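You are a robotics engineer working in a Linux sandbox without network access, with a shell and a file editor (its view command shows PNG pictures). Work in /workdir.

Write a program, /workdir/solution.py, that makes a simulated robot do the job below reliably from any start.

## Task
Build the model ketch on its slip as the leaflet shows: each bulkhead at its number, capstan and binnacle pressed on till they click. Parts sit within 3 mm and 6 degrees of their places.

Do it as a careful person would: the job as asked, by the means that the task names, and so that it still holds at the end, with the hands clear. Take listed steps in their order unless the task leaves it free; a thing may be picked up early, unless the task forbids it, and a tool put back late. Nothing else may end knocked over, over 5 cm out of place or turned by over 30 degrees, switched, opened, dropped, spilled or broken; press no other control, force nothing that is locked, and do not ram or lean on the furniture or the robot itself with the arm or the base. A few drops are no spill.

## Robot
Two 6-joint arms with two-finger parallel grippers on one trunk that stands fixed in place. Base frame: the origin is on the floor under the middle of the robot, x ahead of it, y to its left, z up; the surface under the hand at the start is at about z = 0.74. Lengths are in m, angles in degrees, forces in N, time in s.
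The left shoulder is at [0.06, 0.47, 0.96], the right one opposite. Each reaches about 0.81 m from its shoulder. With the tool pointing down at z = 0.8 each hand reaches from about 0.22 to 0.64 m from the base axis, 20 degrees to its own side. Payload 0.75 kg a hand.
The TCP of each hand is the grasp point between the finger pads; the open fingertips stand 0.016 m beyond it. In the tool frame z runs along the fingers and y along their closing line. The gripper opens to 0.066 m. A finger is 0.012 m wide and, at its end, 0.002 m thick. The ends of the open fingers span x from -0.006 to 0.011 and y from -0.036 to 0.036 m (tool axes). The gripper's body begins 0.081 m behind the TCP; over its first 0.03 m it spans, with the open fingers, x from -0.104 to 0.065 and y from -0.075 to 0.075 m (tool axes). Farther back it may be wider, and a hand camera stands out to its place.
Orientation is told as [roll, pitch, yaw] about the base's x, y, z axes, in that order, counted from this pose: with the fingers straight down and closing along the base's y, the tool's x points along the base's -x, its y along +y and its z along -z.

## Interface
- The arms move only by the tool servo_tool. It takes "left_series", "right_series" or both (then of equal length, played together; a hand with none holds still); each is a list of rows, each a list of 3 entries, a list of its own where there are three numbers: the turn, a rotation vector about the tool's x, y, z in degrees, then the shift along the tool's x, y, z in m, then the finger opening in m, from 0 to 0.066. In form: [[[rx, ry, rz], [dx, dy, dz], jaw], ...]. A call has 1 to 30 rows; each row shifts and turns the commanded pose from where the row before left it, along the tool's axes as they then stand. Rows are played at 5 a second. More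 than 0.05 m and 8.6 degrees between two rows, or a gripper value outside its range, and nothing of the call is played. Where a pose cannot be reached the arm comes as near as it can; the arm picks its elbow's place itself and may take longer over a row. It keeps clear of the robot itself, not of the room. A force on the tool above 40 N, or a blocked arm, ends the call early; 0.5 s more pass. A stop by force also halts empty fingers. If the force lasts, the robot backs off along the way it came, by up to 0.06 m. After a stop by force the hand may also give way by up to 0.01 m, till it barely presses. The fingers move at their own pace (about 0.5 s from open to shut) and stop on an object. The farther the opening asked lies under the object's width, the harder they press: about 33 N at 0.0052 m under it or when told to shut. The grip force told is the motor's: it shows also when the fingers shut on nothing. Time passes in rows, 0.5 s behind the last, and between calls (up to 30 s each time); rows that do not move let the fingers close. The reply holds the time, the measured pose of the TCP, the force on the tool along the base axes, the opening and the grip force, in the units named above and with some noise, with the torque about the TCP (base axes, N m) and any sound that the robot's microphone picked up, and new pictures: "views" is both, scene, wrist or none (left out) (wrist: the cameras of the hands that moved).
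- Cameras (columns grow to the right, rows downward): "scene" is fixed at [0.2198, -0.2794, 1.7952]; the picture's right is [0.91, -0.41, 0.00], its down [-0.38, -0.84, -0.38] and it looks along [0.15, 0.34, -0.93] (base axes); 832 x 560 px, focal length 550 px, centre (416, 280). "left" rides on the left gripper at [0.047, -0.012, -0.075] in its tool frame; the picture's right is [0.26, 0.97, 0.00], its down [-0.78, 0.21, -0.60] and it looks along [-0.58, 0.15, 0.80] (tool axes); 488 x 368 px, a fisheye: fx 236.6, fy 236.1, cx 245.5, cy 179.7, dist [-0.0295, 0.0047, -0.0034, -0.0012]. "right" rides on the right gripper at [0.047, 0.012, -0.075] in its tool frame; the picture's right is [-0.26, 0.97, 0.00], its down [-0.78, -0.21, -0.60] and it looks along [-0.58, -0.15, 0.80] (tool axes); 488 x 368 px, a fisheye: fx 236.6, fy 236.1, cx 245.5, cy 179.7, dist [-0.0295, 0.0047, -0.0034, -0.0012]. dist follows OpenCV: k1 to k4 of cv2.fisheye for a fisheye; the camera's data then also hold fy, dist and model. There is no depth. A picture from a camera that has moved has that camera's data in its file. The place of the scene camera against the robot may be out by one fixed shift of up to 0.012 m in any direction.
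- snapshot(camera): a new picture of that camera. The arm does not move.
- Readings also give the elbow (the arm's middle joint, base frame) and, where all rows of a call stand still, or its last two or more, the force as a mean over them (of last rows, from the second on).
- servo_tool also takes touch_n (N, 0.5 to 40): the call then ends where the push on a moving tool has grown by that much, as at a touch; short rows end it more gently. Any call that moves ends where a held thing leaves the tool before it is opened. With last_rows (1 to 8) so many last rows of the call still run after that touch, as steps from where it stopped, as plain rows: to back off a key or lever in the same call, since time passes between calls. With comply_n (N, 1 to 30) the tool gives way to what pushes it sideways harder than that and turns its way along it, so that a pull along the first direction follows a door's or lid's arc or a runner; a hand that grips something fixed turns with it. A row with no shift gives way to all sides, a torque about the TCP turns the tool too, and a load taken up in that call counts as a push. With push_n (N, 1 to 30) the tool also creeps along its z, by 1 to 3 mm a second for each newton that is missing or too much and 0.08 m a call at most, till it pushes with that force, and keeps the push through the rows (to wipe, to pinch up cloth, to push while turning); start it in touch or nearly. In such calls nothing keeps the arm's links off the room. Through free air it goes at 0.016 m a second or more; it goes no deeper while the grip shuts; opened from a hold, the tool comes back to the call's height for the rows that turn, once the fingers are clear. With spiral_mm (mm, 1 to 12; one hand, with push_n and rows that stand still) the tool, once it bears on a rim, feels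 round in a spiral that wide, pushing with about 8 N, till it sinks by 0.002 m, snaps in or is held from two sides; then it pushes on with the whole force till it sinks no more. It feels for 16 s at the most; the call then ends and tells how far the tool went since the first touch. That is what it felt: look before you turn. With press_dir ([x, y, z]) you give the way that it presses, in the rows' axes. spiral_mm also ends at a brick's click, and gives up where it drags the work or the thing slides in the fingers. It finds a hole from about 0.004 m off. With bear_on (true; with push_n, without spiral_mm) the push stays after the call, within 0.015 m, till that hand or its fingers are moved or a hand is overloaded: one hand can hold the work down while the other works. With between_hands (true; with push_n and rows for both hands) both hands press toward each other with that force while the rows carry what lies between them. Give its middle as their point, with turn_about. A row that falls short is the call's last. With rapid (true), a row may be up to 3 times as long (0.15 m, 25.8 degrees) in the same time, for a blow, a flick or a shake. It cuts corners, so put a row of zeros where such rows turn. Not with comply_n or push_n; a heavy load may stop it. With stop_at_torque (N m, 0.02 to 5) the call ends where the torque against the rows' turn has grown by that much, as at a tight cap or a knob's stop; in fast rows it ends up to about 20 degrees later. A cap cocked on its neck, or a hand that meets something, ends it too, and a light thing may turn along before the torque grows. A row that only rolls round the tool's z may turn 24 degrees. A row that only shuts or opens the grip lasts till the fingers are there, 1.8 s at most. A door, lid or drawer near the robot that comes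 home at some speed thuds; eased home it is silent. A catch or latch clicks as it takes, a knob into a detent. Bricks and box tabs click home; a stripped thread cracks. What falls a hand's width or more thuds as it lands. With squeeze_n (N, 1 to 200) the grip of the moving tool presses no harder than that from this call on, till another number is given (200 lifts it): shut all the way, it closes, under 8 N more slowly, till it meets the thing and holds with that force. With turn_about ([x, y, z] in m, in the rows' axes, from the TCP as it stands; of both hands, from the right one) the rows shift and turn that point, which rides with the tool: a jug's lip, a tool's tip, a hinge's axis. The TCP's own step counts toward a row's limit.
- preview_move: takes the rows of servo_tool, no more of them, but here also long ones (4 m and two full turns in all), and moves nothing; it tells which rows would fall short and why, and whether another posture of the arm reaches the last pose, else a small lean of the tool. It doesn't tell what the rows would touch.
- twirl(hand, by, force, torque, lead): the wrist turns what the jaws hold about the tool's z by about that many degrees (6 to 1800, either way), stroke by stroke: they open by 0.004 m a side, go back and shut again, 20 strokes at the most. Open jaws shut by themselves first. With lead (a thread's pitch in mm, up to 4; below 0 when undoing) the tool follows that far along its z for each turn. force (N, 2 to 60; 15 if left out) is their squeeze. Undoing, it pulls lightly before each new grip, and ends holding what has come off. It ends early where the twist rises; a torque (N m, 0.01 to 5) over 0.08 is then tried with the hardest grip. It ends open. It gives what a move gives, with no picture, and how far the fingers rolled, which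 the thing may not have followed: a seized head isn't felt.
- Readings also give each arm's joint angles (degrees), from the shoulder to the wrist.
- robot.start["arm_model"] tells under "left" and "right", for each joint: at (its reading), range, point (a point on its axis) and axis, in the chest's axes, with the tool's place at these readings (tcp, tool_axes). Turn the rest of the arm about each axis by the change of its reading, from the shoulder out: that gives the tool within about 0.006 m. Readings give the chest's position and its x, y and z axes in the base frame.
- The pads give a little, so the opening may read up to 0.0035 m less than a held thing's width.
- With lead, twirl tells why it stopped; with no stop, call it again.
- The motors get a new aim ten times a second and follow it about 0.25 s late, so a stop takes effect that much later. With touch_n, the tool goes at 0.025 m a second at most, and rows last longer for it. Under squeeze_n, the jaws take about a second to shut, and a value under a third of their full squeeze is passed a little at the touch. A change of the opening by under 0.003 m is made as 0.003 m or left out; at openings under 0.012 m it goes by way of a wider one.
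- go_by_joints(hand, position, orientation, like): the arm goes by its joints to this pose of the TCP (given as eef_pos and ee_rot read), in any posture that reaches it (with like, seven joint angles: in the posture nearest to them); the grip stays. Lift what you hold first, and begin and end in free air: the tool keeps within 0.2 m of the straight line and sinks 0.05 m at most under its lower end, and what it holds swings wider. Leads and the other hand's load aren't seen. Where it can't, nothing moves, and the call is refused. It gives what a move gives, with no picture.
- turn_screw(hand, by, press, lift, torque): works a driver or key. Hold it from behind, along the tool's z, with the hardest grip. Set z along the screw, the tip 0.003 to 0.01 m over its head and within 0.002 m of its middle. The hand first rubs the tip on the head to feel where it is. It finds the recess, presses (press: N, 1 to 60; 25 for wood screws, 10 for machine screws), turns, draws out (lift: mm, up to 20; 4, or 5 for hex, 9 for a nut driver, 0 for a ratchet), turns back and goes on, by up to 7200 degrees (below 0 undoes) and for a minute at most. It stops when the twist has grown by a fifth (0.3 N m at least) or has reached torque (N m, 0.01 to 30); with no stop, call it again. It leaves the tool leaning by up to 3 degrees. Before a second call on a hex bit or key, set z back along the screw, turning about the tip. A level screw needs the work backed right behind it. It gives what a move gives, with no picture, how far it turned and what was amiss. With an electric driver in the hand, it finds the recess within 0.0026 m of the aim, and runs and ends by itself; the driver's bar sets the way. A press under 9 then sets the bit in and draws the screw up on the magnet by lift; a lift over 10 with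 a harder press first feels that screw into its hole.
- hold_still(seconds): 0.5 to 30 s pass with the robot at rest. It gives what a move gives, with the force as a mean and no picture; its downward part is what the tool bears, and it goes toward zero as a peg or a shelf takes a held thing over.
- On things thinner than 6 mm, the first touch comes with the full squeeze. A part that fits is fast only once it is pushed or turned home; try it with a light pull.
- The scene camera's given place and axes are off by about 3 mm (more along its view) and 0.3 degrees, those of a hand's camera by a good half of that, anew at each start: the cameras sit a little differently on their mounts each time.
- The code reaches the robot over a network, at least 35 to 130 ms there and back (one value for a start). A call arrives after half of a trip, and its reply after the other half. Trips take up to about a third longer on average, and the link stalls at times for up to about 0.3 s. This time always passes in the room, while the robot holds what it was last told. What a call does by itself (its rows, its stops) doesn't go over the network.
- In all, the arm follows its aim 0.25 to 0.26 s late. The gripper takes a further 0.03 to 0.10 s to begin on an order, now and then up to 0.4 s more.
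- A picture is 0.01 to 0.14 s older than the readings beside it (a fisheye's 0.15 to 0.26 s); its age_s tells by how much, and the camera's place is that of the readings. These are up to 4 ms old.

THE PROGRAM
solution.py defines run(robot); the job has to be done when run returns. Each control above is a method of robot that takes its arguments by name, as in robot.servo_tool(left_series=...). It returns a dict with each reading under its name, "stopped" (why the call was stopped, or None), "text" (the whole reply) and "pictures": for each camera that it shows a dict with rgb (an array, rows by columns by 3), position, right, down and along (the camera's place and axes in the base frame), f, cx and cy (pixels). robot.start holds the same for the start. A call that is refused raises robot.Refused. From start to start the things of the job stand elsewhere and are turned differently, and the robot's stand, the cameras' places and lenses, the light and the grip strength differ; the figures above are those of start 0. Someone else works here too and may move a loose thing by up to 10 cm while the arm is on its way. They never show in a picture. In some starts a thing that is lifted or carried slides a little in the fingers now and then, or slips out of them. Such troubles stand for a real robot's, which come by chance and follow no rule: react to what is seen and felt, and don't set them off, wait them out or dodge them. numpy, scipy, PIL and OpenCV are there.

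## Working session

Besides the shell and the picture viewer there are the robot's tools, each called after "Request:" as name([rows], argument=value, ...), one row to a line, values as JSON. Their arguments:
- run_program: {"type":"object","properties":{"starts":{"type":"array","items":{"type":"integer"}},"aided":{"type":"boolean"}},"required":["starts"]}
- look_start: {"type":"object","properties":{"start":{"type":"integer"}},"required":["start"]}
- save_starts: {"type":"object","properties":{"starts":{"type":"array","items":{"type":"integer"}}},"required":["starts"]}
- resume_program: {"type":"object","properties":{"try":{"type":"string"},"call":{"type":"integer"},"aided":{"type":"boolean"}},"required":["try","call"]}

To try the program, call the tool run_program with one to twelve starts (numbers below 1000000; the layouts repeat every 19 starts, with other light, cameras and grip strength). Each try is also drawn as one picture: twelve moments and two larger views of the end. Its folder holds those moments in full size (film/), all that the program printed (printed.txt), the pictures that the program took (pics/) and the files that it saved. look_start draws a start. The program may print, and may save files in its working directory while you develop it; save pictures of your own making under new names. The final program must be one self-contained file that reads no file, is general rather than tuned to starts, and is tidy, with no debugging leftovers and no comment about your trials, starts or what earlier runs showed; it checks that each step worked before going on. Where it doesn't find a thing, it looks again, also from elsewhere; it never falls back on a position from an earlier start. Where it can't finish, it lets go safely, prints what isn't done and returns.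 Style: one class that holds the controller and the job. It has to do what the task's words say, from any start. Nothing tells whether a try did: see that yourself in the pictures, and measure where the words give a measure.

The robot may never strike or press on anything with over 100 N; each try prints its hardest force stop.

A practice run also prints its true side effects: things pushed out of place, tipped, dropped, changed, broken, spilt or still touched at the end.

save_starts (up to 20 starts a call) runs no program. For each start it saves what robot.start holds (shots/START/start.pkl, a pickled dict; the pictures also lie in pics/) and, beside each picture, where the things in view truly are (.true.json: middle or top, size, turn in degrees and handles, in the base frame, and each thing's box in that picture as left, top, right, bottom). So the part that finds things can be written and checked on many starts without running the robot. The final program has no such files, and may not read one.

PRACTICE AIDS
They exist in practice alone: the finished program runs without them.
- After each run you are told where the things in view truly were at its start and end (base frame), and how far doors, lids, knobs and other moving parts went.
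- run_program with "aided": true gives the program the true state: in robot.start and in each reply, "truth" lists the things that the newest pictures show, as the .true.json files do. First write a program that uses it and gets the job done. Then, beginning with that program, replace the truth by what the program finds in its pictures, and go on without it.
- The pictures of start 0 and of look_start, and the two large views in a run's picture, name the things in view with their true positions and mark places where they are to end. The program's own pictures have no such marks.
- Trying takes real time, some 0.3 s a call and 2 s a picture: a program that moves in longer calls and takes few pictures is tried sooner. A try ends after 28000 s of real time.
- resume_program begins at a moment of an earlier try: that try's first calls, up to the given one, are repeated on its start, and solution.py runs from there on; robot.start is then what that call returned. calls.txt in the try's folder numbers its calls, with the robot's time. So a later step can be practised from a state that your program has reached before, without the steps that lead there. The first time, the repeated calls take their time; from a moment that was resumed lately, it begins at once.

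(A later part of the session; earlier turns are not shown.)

View /workdir/v/a.png

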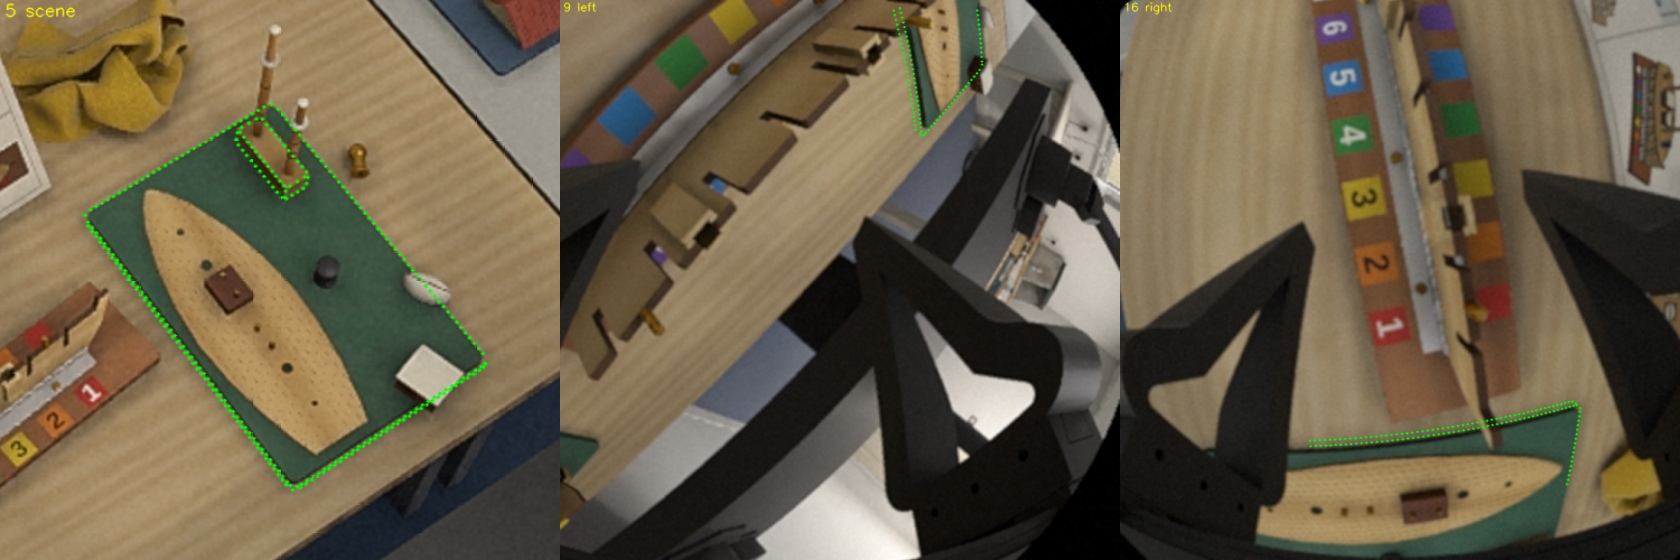

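```bash
cd /workdir && wc -l src/*.py && cat src/world.py src/find.py
```

```text
   112 src/arm.py
   244 src/find.py
   116 src/fit.py
   354 src/geo.py
   417 src/job.py
   246 src/kit.py
   257 src/move.py
   267 src/plan.py
   197 src/seek.py
   166 src/world.py
  2376 total


SNAGS = 4


class KetchBuilder:
    """Builds the ketch: keeps an estimate of the arms, cameras and things, plans the moves and does the job."""

    def __init__(self, robot):
        self.robot = robot
        self.cov = np.zeros((0, 0))
        self.nodes = []
        self.task = None
        self.arms = {name: self.add_arm(name) for name in ('left', 'right')}
        self.read(robot.start)
        self.scene = self.add_node(name='scene', arm=None)
        self.put(self.scene, None, make_view(robot.start['pictures']['scene']).told, 8 * MM, 0.3 * DEG)
        self.things = {name: self.add_node(name=name, known=False, lost=True, touched=False, clicked=False, pressed=0,
                                           sights=(), tries=0, picks=0, snags=0, stock=0, **kind)
                       for name, kind in make_kit().items()}
        self.bench, self.slip, self.rack, self.board, *self.parts = self.things.values()
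        self.deck = self.things['deck']

    # ------------------------------------------------------------ the estimate
    # Cameras and things hang on an arm, on one another or on the room. One Kalman filter holds the errors of them all
    # and of the arms' joint readings, so every picture of a known thing also calibrates the arm that took it.

    def add_node(self, size=6, **fields):
        slots = np.arange(size) + len(self.cov)
        self.cov = np.pad(self.cov, (0, size))
        self.nodes.append(Record(slots=slots, parent=None, local=np.eye(4), **fields))
        return self.nodes[-1]

    def add_arm(self, name):
        start = self.robot.start
        model, chest = start['arm_model'][name], np.array(start['chest position'])
        arm = self.add_node(12, name=name, shoulder=chest + model['point'][1], errors=np.zeros((2, 6)), q=None,
                            aim=None, synced=False, jaw=WIDEST, held=None, calibrated=False)
        self.cov[arm.slots, arm.slots] = np.r_[JOINT_OFFSETS, JOINT_WOBBLE] ** 2
        lens = make_view(start['pictures'][name])
        mount = inverse(read_pose(start[name + '_eef_pos'], start[name + '_ee_rot'])) @ lens.told
        arm.camera = self.add_node(name=name, arm=arm, lens=lens)
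        self.put(arm.camera, arm, mount, 1.5 * MM, 0.2 * DEG)
        return arm

    def read(self, reply):
        """Take in the readings of a reply."""
        for name, arm in self.arms.items():
            self.set_joints(arm, read_pose(reply[name + '_eef_pos'], reply[name + '_ee_rot']))
            arm.width = reply[name + '_width']
        if self.task and any(sound in reply['text'] for sound in ('snap', 'click')):
            self.task.clicked = True
        self.reply = reply

    def set_joints(self, arm, tool):
        """The part of a joint's error that depends on the posture is forgotten as the arm moves."""
        q = solve_joints(arm.shoulder, tool)
        kept = 1.0 if arm.q is None else np.exp(-np.linalg.norm(q - arm.q) / (60 * DEG))
        slots = arm.slots[6:]
        self.cov[slots] *= kept
        self.cov[:, slots] *= kept
        self.cov[slots, slots] += (1 - kept ** 2) * JOINT_WOBBLE ** 2
        arm.errors[1] *= kept
        arm.q = q

    @staticmethod
    def joints(arm):
        """The true joint angles."""
        return arm.q + arm.errors.sum(0)

    def place(self, node):
        if node is None:
            return np.eye(4)
        if hasattr(node, 'shoulder'):
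            return arm_frames(node.shoulder, self.joints(node)).tool
        return self.place(node.parent) @ node.local

    def put(self, node, parent, local, shift, angle, pivot=None):
        """Start a node's estimate afresh; shift and angle are its standard deviations in the parent's axes."""
        node.parent, node.local, node.known, node.lost = parent, local, True, False
        self.cov[node.slots] = self.cov[:, node.slots] = 0
        self.loosen(node, shift, angle, pivot)

    def hang(self, node, parent, shift, angle):
        """Hang a node on another parent, where it is."""
        self.put(node, parent, inverse(self.place(parent)) @ self.place(node), shift, angle)

    def loosen(self, node, shift, angle, pivot=None):
        """Allow that the node has shifted, and turned about a point of its parent; a round thing's spin never shows."""
        spread = swing(node.local, node.local[:3, 3] if pivot is None else pivot, shift, angle)
        if len(getattr(node, 'turns', ())) > 2:
            spread[3:] -= np.outer(node.local[:3, 2], node.local[:3, 2] @ spread[3:])
        self.cov[np.ix_(node.slots, node.slots)] += spread @ spread.T

    def motions(self, node, point):
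        """How each of the filter's errors shifts and turns a point that rides on the node."""
        out = np.zeros((6, len(self.cov)))
        while node is not None:
            if hasattr(node, 'shoulder'):
                frames = arm_frames(node.shoulder, self.joints(node))
                out[:, node.slots] = np.tile(np.c_[np.cross(frames.axes, point - frames.points), frames.axes].T, 2)
            else:
                axes = self.place(node.parent)[:3, :3]
                out[:3, node.slots[:3]] = out[3:, node.slots[3:]] = axes
                out[:3, node.slots[3:]] = np.cross(axes.T, point - self.place(node)[:3, 3]).T
            node = node.parent
        return out

    def correct(self, errors):
        for node in self.nodes:
            if hasattr(node, 'shoulder'):
                node.errors += errors[node.slots].reshape(2, 6)
            else:
                node.local = nudged(node.local, errors[node.slots])

    # ------------------------------------------------------------ looking

    def known(self, *but):
        return [thing for thing in self.things.values() if thing.known and not any(thing is other for other in but)]

    def shapes(self, *but):
        return [(thing.shape, self.place(thing)) for thing in self.known(self.bench, *but)]

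    def set_screens(self, view):
        """Bring the view's pose up to date and note what the hands hide in it."""
        view.pose = self.place(view.camera)
        view.screens = [screen for arm in self.arms.values() for screen in self.screens(arm, own=arm is view.camera.arm)]

    def screens(self, arm, q=None, own=False):
        frames = arm_frames(arm.shoulder, self.joints(arm) if q is None else q)
        return [(hand_screen(round(arm.width, 3), own), frames.tool)] + [(FOREARM, frames.forearm)] * (not own)

    def measure(self, view, thing, least=None):
        """Fit a thing to a picture and, if it fits, let the filter learn from it."""
        for final in (False, True):
            self.set_screens(view)
            prior = self.place(thing)
            motions = self.motions(thing, prior[:3, 3]) - self.motions(view.camera, prior[:3, 3])
            cov = motions @ self.cov @ motions.T + np.diag(MODEL_ERROR ** 2)
            fit = match_shape(view, thing.shape, prior, np.linalg.cholesky(cov), self.shapes(thing))
            fit.good = fit.count >= 15 and fit.share >= (least or thing.least)
            if not fit.good:
                return fit
            gain, step = self.cov @ motions.T @ np.linalg.inv(cov), difference(fit.pose, prior)
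            self.correct(gain @ step)
            if final or np.linalg.norm(step[3:]) < 1.5 * DEG:
                self.cov -= gain @ (cov - fit.cov) @ gain.T
                self.cov = (self.cov + self.cov.T) / 2
                self.set_screens(view)
                return fit

    def snap(self, camera):
        view = make_view(self.robot.snapshot(camera=camera.name)['pictures'][camera.name])
        view.camera = camera
        return view

    def observe(self, view, *things):
        """Measure things and what they stand on; tells for each whether it was seen (None: out of sight)."""
        links = []
        for thing in things:
            line = []
            while thing is not None and not hasattr(thing, 'shoulder'):
                line, thing = [thing] + line, thing.parent
            links += [link for link in line if not any(link is other for other in links)]
        fits = {thing.name: self.measure(view, thing) for thing in links}
        return {name: True if fit.good else False if fit.count >= 30 else None for name, fit in fits.items()}

    # ------------------------------------------------------------ finding things

    def overview(self, choice=0):
        """A picture of the scene camera with the arms swung out of its way; a later choice swings them elsewhere."""
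        points = grid_points(np.arange(0.22, 0.65, 0.03), np.arange(-0.55, 0.6, 0.03), [TABLE])
        postures = [REST] + [UPRIGHT + np.r_[waist, 0, 0, 0, 0, 0] * DEG for waist in (-30, -60, -90)]
        eye = Record(pose=self.place(self.scene), screens=[])
        for arm in self.arms.values():
            free = [in_sight(eye, points, self.screens(arm, q)).mean() + 0.04 * q[0] for q in postures]
            q = postures[np.argsort(free)[-1 - choice]]
            if not arm.held and np.abs(self.joints(arm) - q).max() > 8 * DEG:
                self.travel(arm, q)
        view = self.snap(self.scene)
        self.set_screens(view)
        return view

    def look(self, point, things=(), sights=(), ranges=(0.15, 0.2), arms=None):
        """A picture of a place from the nearest free hand that can take one."""
        arms = arms or sorted(self.arms.values(), key=lambda arm: np.linalg.norm(arm.shoulder - point))
        for ranges, arm in product((ranges, (0.24, 0.29, 0.35, 0.42)), arms):
            q = None if arm.held else self.viewpoint(arm, point, things, sights, ranges)
            if q is not None:
                self.travel(arm, q, WIDEST)
                view = self.snap(arm.camera)
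                view.sight = self.sight(arm.camera, point)
                self.set_screens(view)
                self.observe(view, *self.landmarks(point))
                return view
        raise RuntimeError('no camera has a place to look from')

    def landmarks(self, point):
        """The bases near a point, the nearest first."""
        bases = [(np.linalg.norm(self.middle(base) - point), base) for base in (self.slip, self.rack, self.board) if not base.lost]
        return [base for distance, base in sorted(bases, key=lambda pair: pair[0]) if distance < 0.33]

    def find(self, thing, views=()):
        """Search for a thing until it is measured again: in the pictures at hand, then in new ones from more and more places."""
        locate = self.locate_bench if thing is self.bench else self.locate_part if thing.host else self.locate_base
        places = [self.middle(thing)[:2]] * thing.known + [(0.4, y) for y in (-0.4, -0.15, 0.15, 0.4)]
        looks = [partial(self.look, np.r_[place, TABLE + 0.03], ranges=(0.26, 0.32)) for place in places if self.arms['left'].calibrated]
        thing.refuted = []
        for look in [None] * bool(views) + [self.overview, *looks, partial(self.overview, 1)]:
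            try:
                if locate(thing, *([look()] if look else views)):
                    return
            except RuntimeError as trouble:
                print(f'looking for the {thing.name}: {trouble}')
                thing.lost = True
        raise LookupError(f'the {thing.name} is nowhere to be seen')

    def locate_bench(self, bench, view):
        """The bench stands square in front of the robot."""
        spread = play_of((0.025, 0.07, 0), Z * 0.5 * DEG)
        fits = [seek_shape(view, bench.shape, flat_pose(x, 0.05, TABLE, 0), spread) for x in np.arange(0.55, 0.81, 0.05)]
        scores = coat_scores([view], bench.coats, np.array([fit.pose for fit in fits]))
        fit = fits[np.argmax(scores + [fit.merit for fit in fits])]
        if fit.share > 0.3:
            self.put(bench, None, fit.pose, (0.015, 0.015, 0.3 * MM), (0.05 * DEG, 0.05 * DEG, DEG))
            self.measure(view, bench, 0.3)
        return not bench.lost

    def bench_points(self, view, height):
        """Points at a height over that part of the bench where the view can show loose things."""
        points = grid_points(np.arange(0.1, 0.85, 0.004), np.arange(-0.65, 0.7, 0.004), [TABLE + height])
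        x, y, _ = apply(inverse(self.place(self.bench)), points).T
        near = np.linalg.norm(points - view.pose[:3, 3], axis=1) < (0.45 if view.fisheye else 2)
        return points[(-0.4 < x) & (x < np.where(np.abs(y) < 0.27, -0.05, 0.08)) & (np.abs(y) < 0.595) & near]

    def key_spots(self, views, thing, key, points, count):
        taken = [apply(self.place(other), c.corners) for other in self.known(thing, self.bench) if not other.lost
                 for c in other.coats if alike(c.colour, key.colour)]
        return spots(views, key, points, taken, count) if len(points) else []

    def level_pose(self, view, thing, height):
        """Where one picture shows a big thing that stands level at a height over the bench, or None."""
        seeds = [poses_at(point, key, [np.eye(3)], 36) for key in thing.keys
                 for point in self.key_spots([view], thing, key, self.bench_points(view, height + key.centre[2]),
                                             90 if key.size > 0.1 else 6)]
        if not seeds:
            return None
        poses = np.array([poses[coat_scores([view], thing.coats, poses).argmax()] for poses in seeds])
        poses, _ = climb([view], thing, poses, play_of((0.012, 0.012, 0), Z * 4 * DEG), len(poses))
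        poses = poses[distinct(thing, poses, 0.02, 8 * DEG)[:6]]
        poses = poses if thing.twin is None else np.r_[poses, poses[:3] @ thing.twin]
        others = self.shapes(self.root(thing), *self.riders(self.root(thing)))
        fits = [seek_shape(view, thing.shape, T, play_of((0.012, 0.012, 2 * MM), Z * 2.5 * DEG), others, 2) for T in poses]
        scores = coat_scores([view], thing.coats, np.array([fit.pose for fit in fits]))
        best = np.argmax(scores + [fit.merit for fit in fits])
        return fits[best].pose if fits[best].share > 0.45 and scores[best] > 0.4 else None

    def nearby_pose(self, view, base):
        """Where one picture shows the edges of a base, or of the deck on it, around where it was; or None."""
        guide = self.deck if self.deck.parent is base else base
        place, spread = self.place(guide), play_of((0.02, 0.02, 2 * MM), Z * 4 * DEG)
        fits = [seek_shape(view, guide.shape, nudged(place, np.r_[x, y, 0, 0, 0, 3 * yaw]), spread, tries=2)
                for x, y, yaw in product((0, -0.06, 0.06), repeat=3)]
        fit = max(fits, key=lambda fit: fit.merit)
        return fit.pose @ inverse(place) @ self.place(base) if fit.share > 0.4 else None

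    def locate_base(self, base, view):
        """The slip's colours do not show under its deck. A rack keeps its way round."""
        T = None if self.deck.parent is base else self.level_pose(view, base, 0)
        if T is None and base.known:
            T = self.nearby_pose(view, base)
        if T is None:
            return False
        yaw = yaw_of(T) + np.pi * (base is self.rack and T[:3, 0] @ base.local[:3, 0] < 0)
        self.put(base, None, flat_pose(*T[:2, 3], TABLE, yaw), (0.015, 0.015, 0.3 * MM), (0.1 * DEG, 0.1 * DEG, 2 * DEG))
        self.shows(view, base)
        return not self.arms['left'].calibrated or self.verify(base)

    def take_stock(self, view, base):
        """Tell which part stands in which place of a base, by the colours that this picture and the earlier ones show."""
        parts = [part for part in self.parts if part.store == base.name]
        if parts:
            base.stock += np.array([coat_scores([view], part.keys, self.place(base) @ base.places) for part in parts])
            for k, place in zip(*linear_sum_assignment(base.stock, maximize=True)):
                self.put(parts[k], base, base.places[place], (0.6 * MM, 1.5 * MM, 0.5 * MM), DEG)
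                parts[k].lost = base.stock[k, place] < 0.2

    def guess_usual(self, view, part):
        """Suppose a part to be in its store, in its seat or lying level, if the picture suggests it."""
        base, host = self.things.get(part.store), self.things[part.host]
        others = [other.local[:3, 3] for other in self.known(part) if other.parent is base and not other.lost]
        places = [(base, place) for place in (base.places if base else ())
                  if not any(np.linalg.norm(place[:3, 3] - other) < 0.01 for other in others)]
        places += [(host, part.seat)] * (self.slip is self.root(host) and part.touched)
        if places:
            scores = coat_scores([view], part.coats, np.array([self.place(parent) @ local for parent, local in places]))
            if scores.max() > 0.15:
                self.put(part, *places[scores.argmax()], (0.6 * MM, 1.5 * MM, 0.5 * MM + 4 * MM * part.touched), DEG)
                return True
        T = self.level_pose(view, part, MAT * MM) if part is self.deck else None
        if T is not None:
            self.put(part, None, T, (0.01, 0.01, 3 * MM), 1.5 * DEG)
            self.measure(view, part)
        return T is not None

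    def verify(self, thing):
        """Measure a thing from two sides; it counts as lost unless it shows."""
        sights, seen = [], []
        for _ in range(2):
            view = self.look(self.middle(thing), [thing], sights)
            sights.append(view.sight)
            seen.append(self.shows(view, thing))
        thing.lost = seen.count(True) <= seen.count(False)
        return not thing.lost

    def shows(self, view, thing):
        """Whether a picture shows a thing's edges and colours where it is supposed to be (None: out of sight)."""
        if self.deck.parent is thing:
            seen = self.observe(view, self.deck)
            return seen['slip'] or seen['deck']
        return self.observe(view, thing)[thing.name] and (thing.host is None or self.looks_like(view, thing))

    def looks_like(self, view, part):
        """Whether a picture shows a part's colours at its place, and not rather those of another part from its store."""
        place = self.place(part)[None]
        rivals = [coat_scores([view], other.keys, place)[0] for other in self.parts if other.store == part.store == 'rack']
        return bool(coat_scores([view], part.coats, place)[0] > 0.15
                    and coat_scores([view], part.keys, place)[0] + 0.25 > max(rivals, default=-1))

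    def likely_places(self, view, part):
        """Where a picture suggests that a part lies, as (score, view, key, pose); parts are laid out on their board."""
        found, others = [], self.shapes(part)
        for key in part.keys:
            for point in self.key_spots([view], part, key, self.bench_points(view, 0.018), 10):
                poses = poses_at(point, key, part.stances[:, :3, :3], 16)
                poses, scores = climb([view], part, poses, play_of((3 * MM, 3 * MM, 0), Z * 10 * DEG), 4)
                around = project(view, point + grid_points(*[np.linspace(-1, 1, 12) * (key.size + 0.025)] * 2, [0]))
                clutter = np.max([sample(colour_map(view, colour), around) for colour in (key.colour, 'yellow')], 0).mean()
                covered = not in_sight(view, np.array([[*point[:2], TABLE + 0.01]]), others)[0]
                astray = (np.abs(apply(inverse(self.place(self.board)), point)[:2]) > (0.21, 0.2)).any()
                doubt = 1.5 * max(clutter - (key.size / (key.size + 0.025)) ** 2 / 4, 0) + 0.3 * covered
                if scores[0] - doubt > 0.2:
                    uppermost = max(part.keys, key=lambda key: key.area * np.maximum(key.normals @ poses[0, 2, :3], 0).mean())
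                    found.append((scores[0] - doubt - 0.5 * (astray and not part.touched), view, uppermost, poses[0]))
        return found

    def locate_part(self, part, *views):
        if self.guess_usual(views[0], part) and self.verify(part):
            return True
        places = [place for view in views for place in self.likely_places(view, part)]
        for _, view, key, T in sorted(places, key=lambda place: -place[0])[:2 + len(views)]:
            point = apply(T, key.centre)
            if sum(np.linalg.norm(point - other) < 0.02 for other in part.refuted) < 2:
                part.refuted.append(point)
                if self.examine(view, part, key, T):
                    return True
        part.known = False
        return False

    def examine(self, first, part, key, T):
        """Look from two sides at what a first picture suggested, and fit the part there in any attitude."""
        point, views = apply(T, key.centre), []
        back = unit(first.pose[:3, 3] - point)
        around = grid_points(*[np.arange(-0.018, 0.019, 0.003)] * 2, [0])
        for heights in (np.arange(-0.018, 0.13 if part.touched else 0.03, 0.003), np.arange(-0.018, 0.019, 0.003)):
            self.put(part, None, shifted(T, point - apply(T, key.centre)), 0.01, 10 * DEG)
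            part.lost = True
            views.append(self.look(point, [part], [view.sight for view in views]))
            points = (point + around[:, None] + np.outer(heights, back / back[2])).reshape(-1, 3)
            found = self.key_spots([first, *views][-2:], part, key, points[points[:, 2] > TABLE], 1)
            if not found:
                return False
            point = found[0]
        fit = any_attitude(views, part, key, point, self.shapes(part))
        solids = [(base.solid, self.place(base)) for base in (self.bench, self.slip, self.rack, self.board) if not base.lost]
        if fit.share > 0.33 and fit.score > min(0.35, 0.6 - fit.share / 2) and clearance([(part.solid, fit.pose)], solids, 0) > -5 * MM:
            self.put(part, None, fit.pose, 2 * MM, 4 * DEG)
            seen = self.measure(views[1], part, max(0.4, 1 - 1.2 * fit.share)).good
            part.lost = not (seen and any(self.looks_like(view, part) for view in views))
        return not part.lost

    def survey(self):
        """Find everything, and calibrate each arm by looking at the two bases nearest to it."""
        bases, views = [self.slip, self.board, self.rack], [self.overview()]
        for base in [self.bench] + bases:
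            self.find(base, views)
            self.take_stock(views[0], base)
        self.guess_usual(views[0], self.deck)
        for arm in self.arms.values():
            for base in sorted(bases, key=lambda base: np.linalg.norm(self.middle(base) - arm.shoulder))[1::-1]:
                sights = []
                for _ in range(2):
                    view = self.look(self.middle(base), [base], sights, (0.2, 0.26), [arm])
                    self.take_stock(view, base)
                    sights.append(view.sight)
                    views += [view] * (base is self.board)
            arm.calibrated = True
        for base in bases:
            base.home = self.place(base)
        for part in self.parts:
            if part.lost:
                with suppress(LookupError):
                    self.find(part, views)

    @staticmethod
    def root(thing):
        """What a thing stands on in the end, short of the bench."""
        while thing.parent is not None and not hasattr(thing.parent, 'shoulder'):
            thing = thing.parent
        return thing
```

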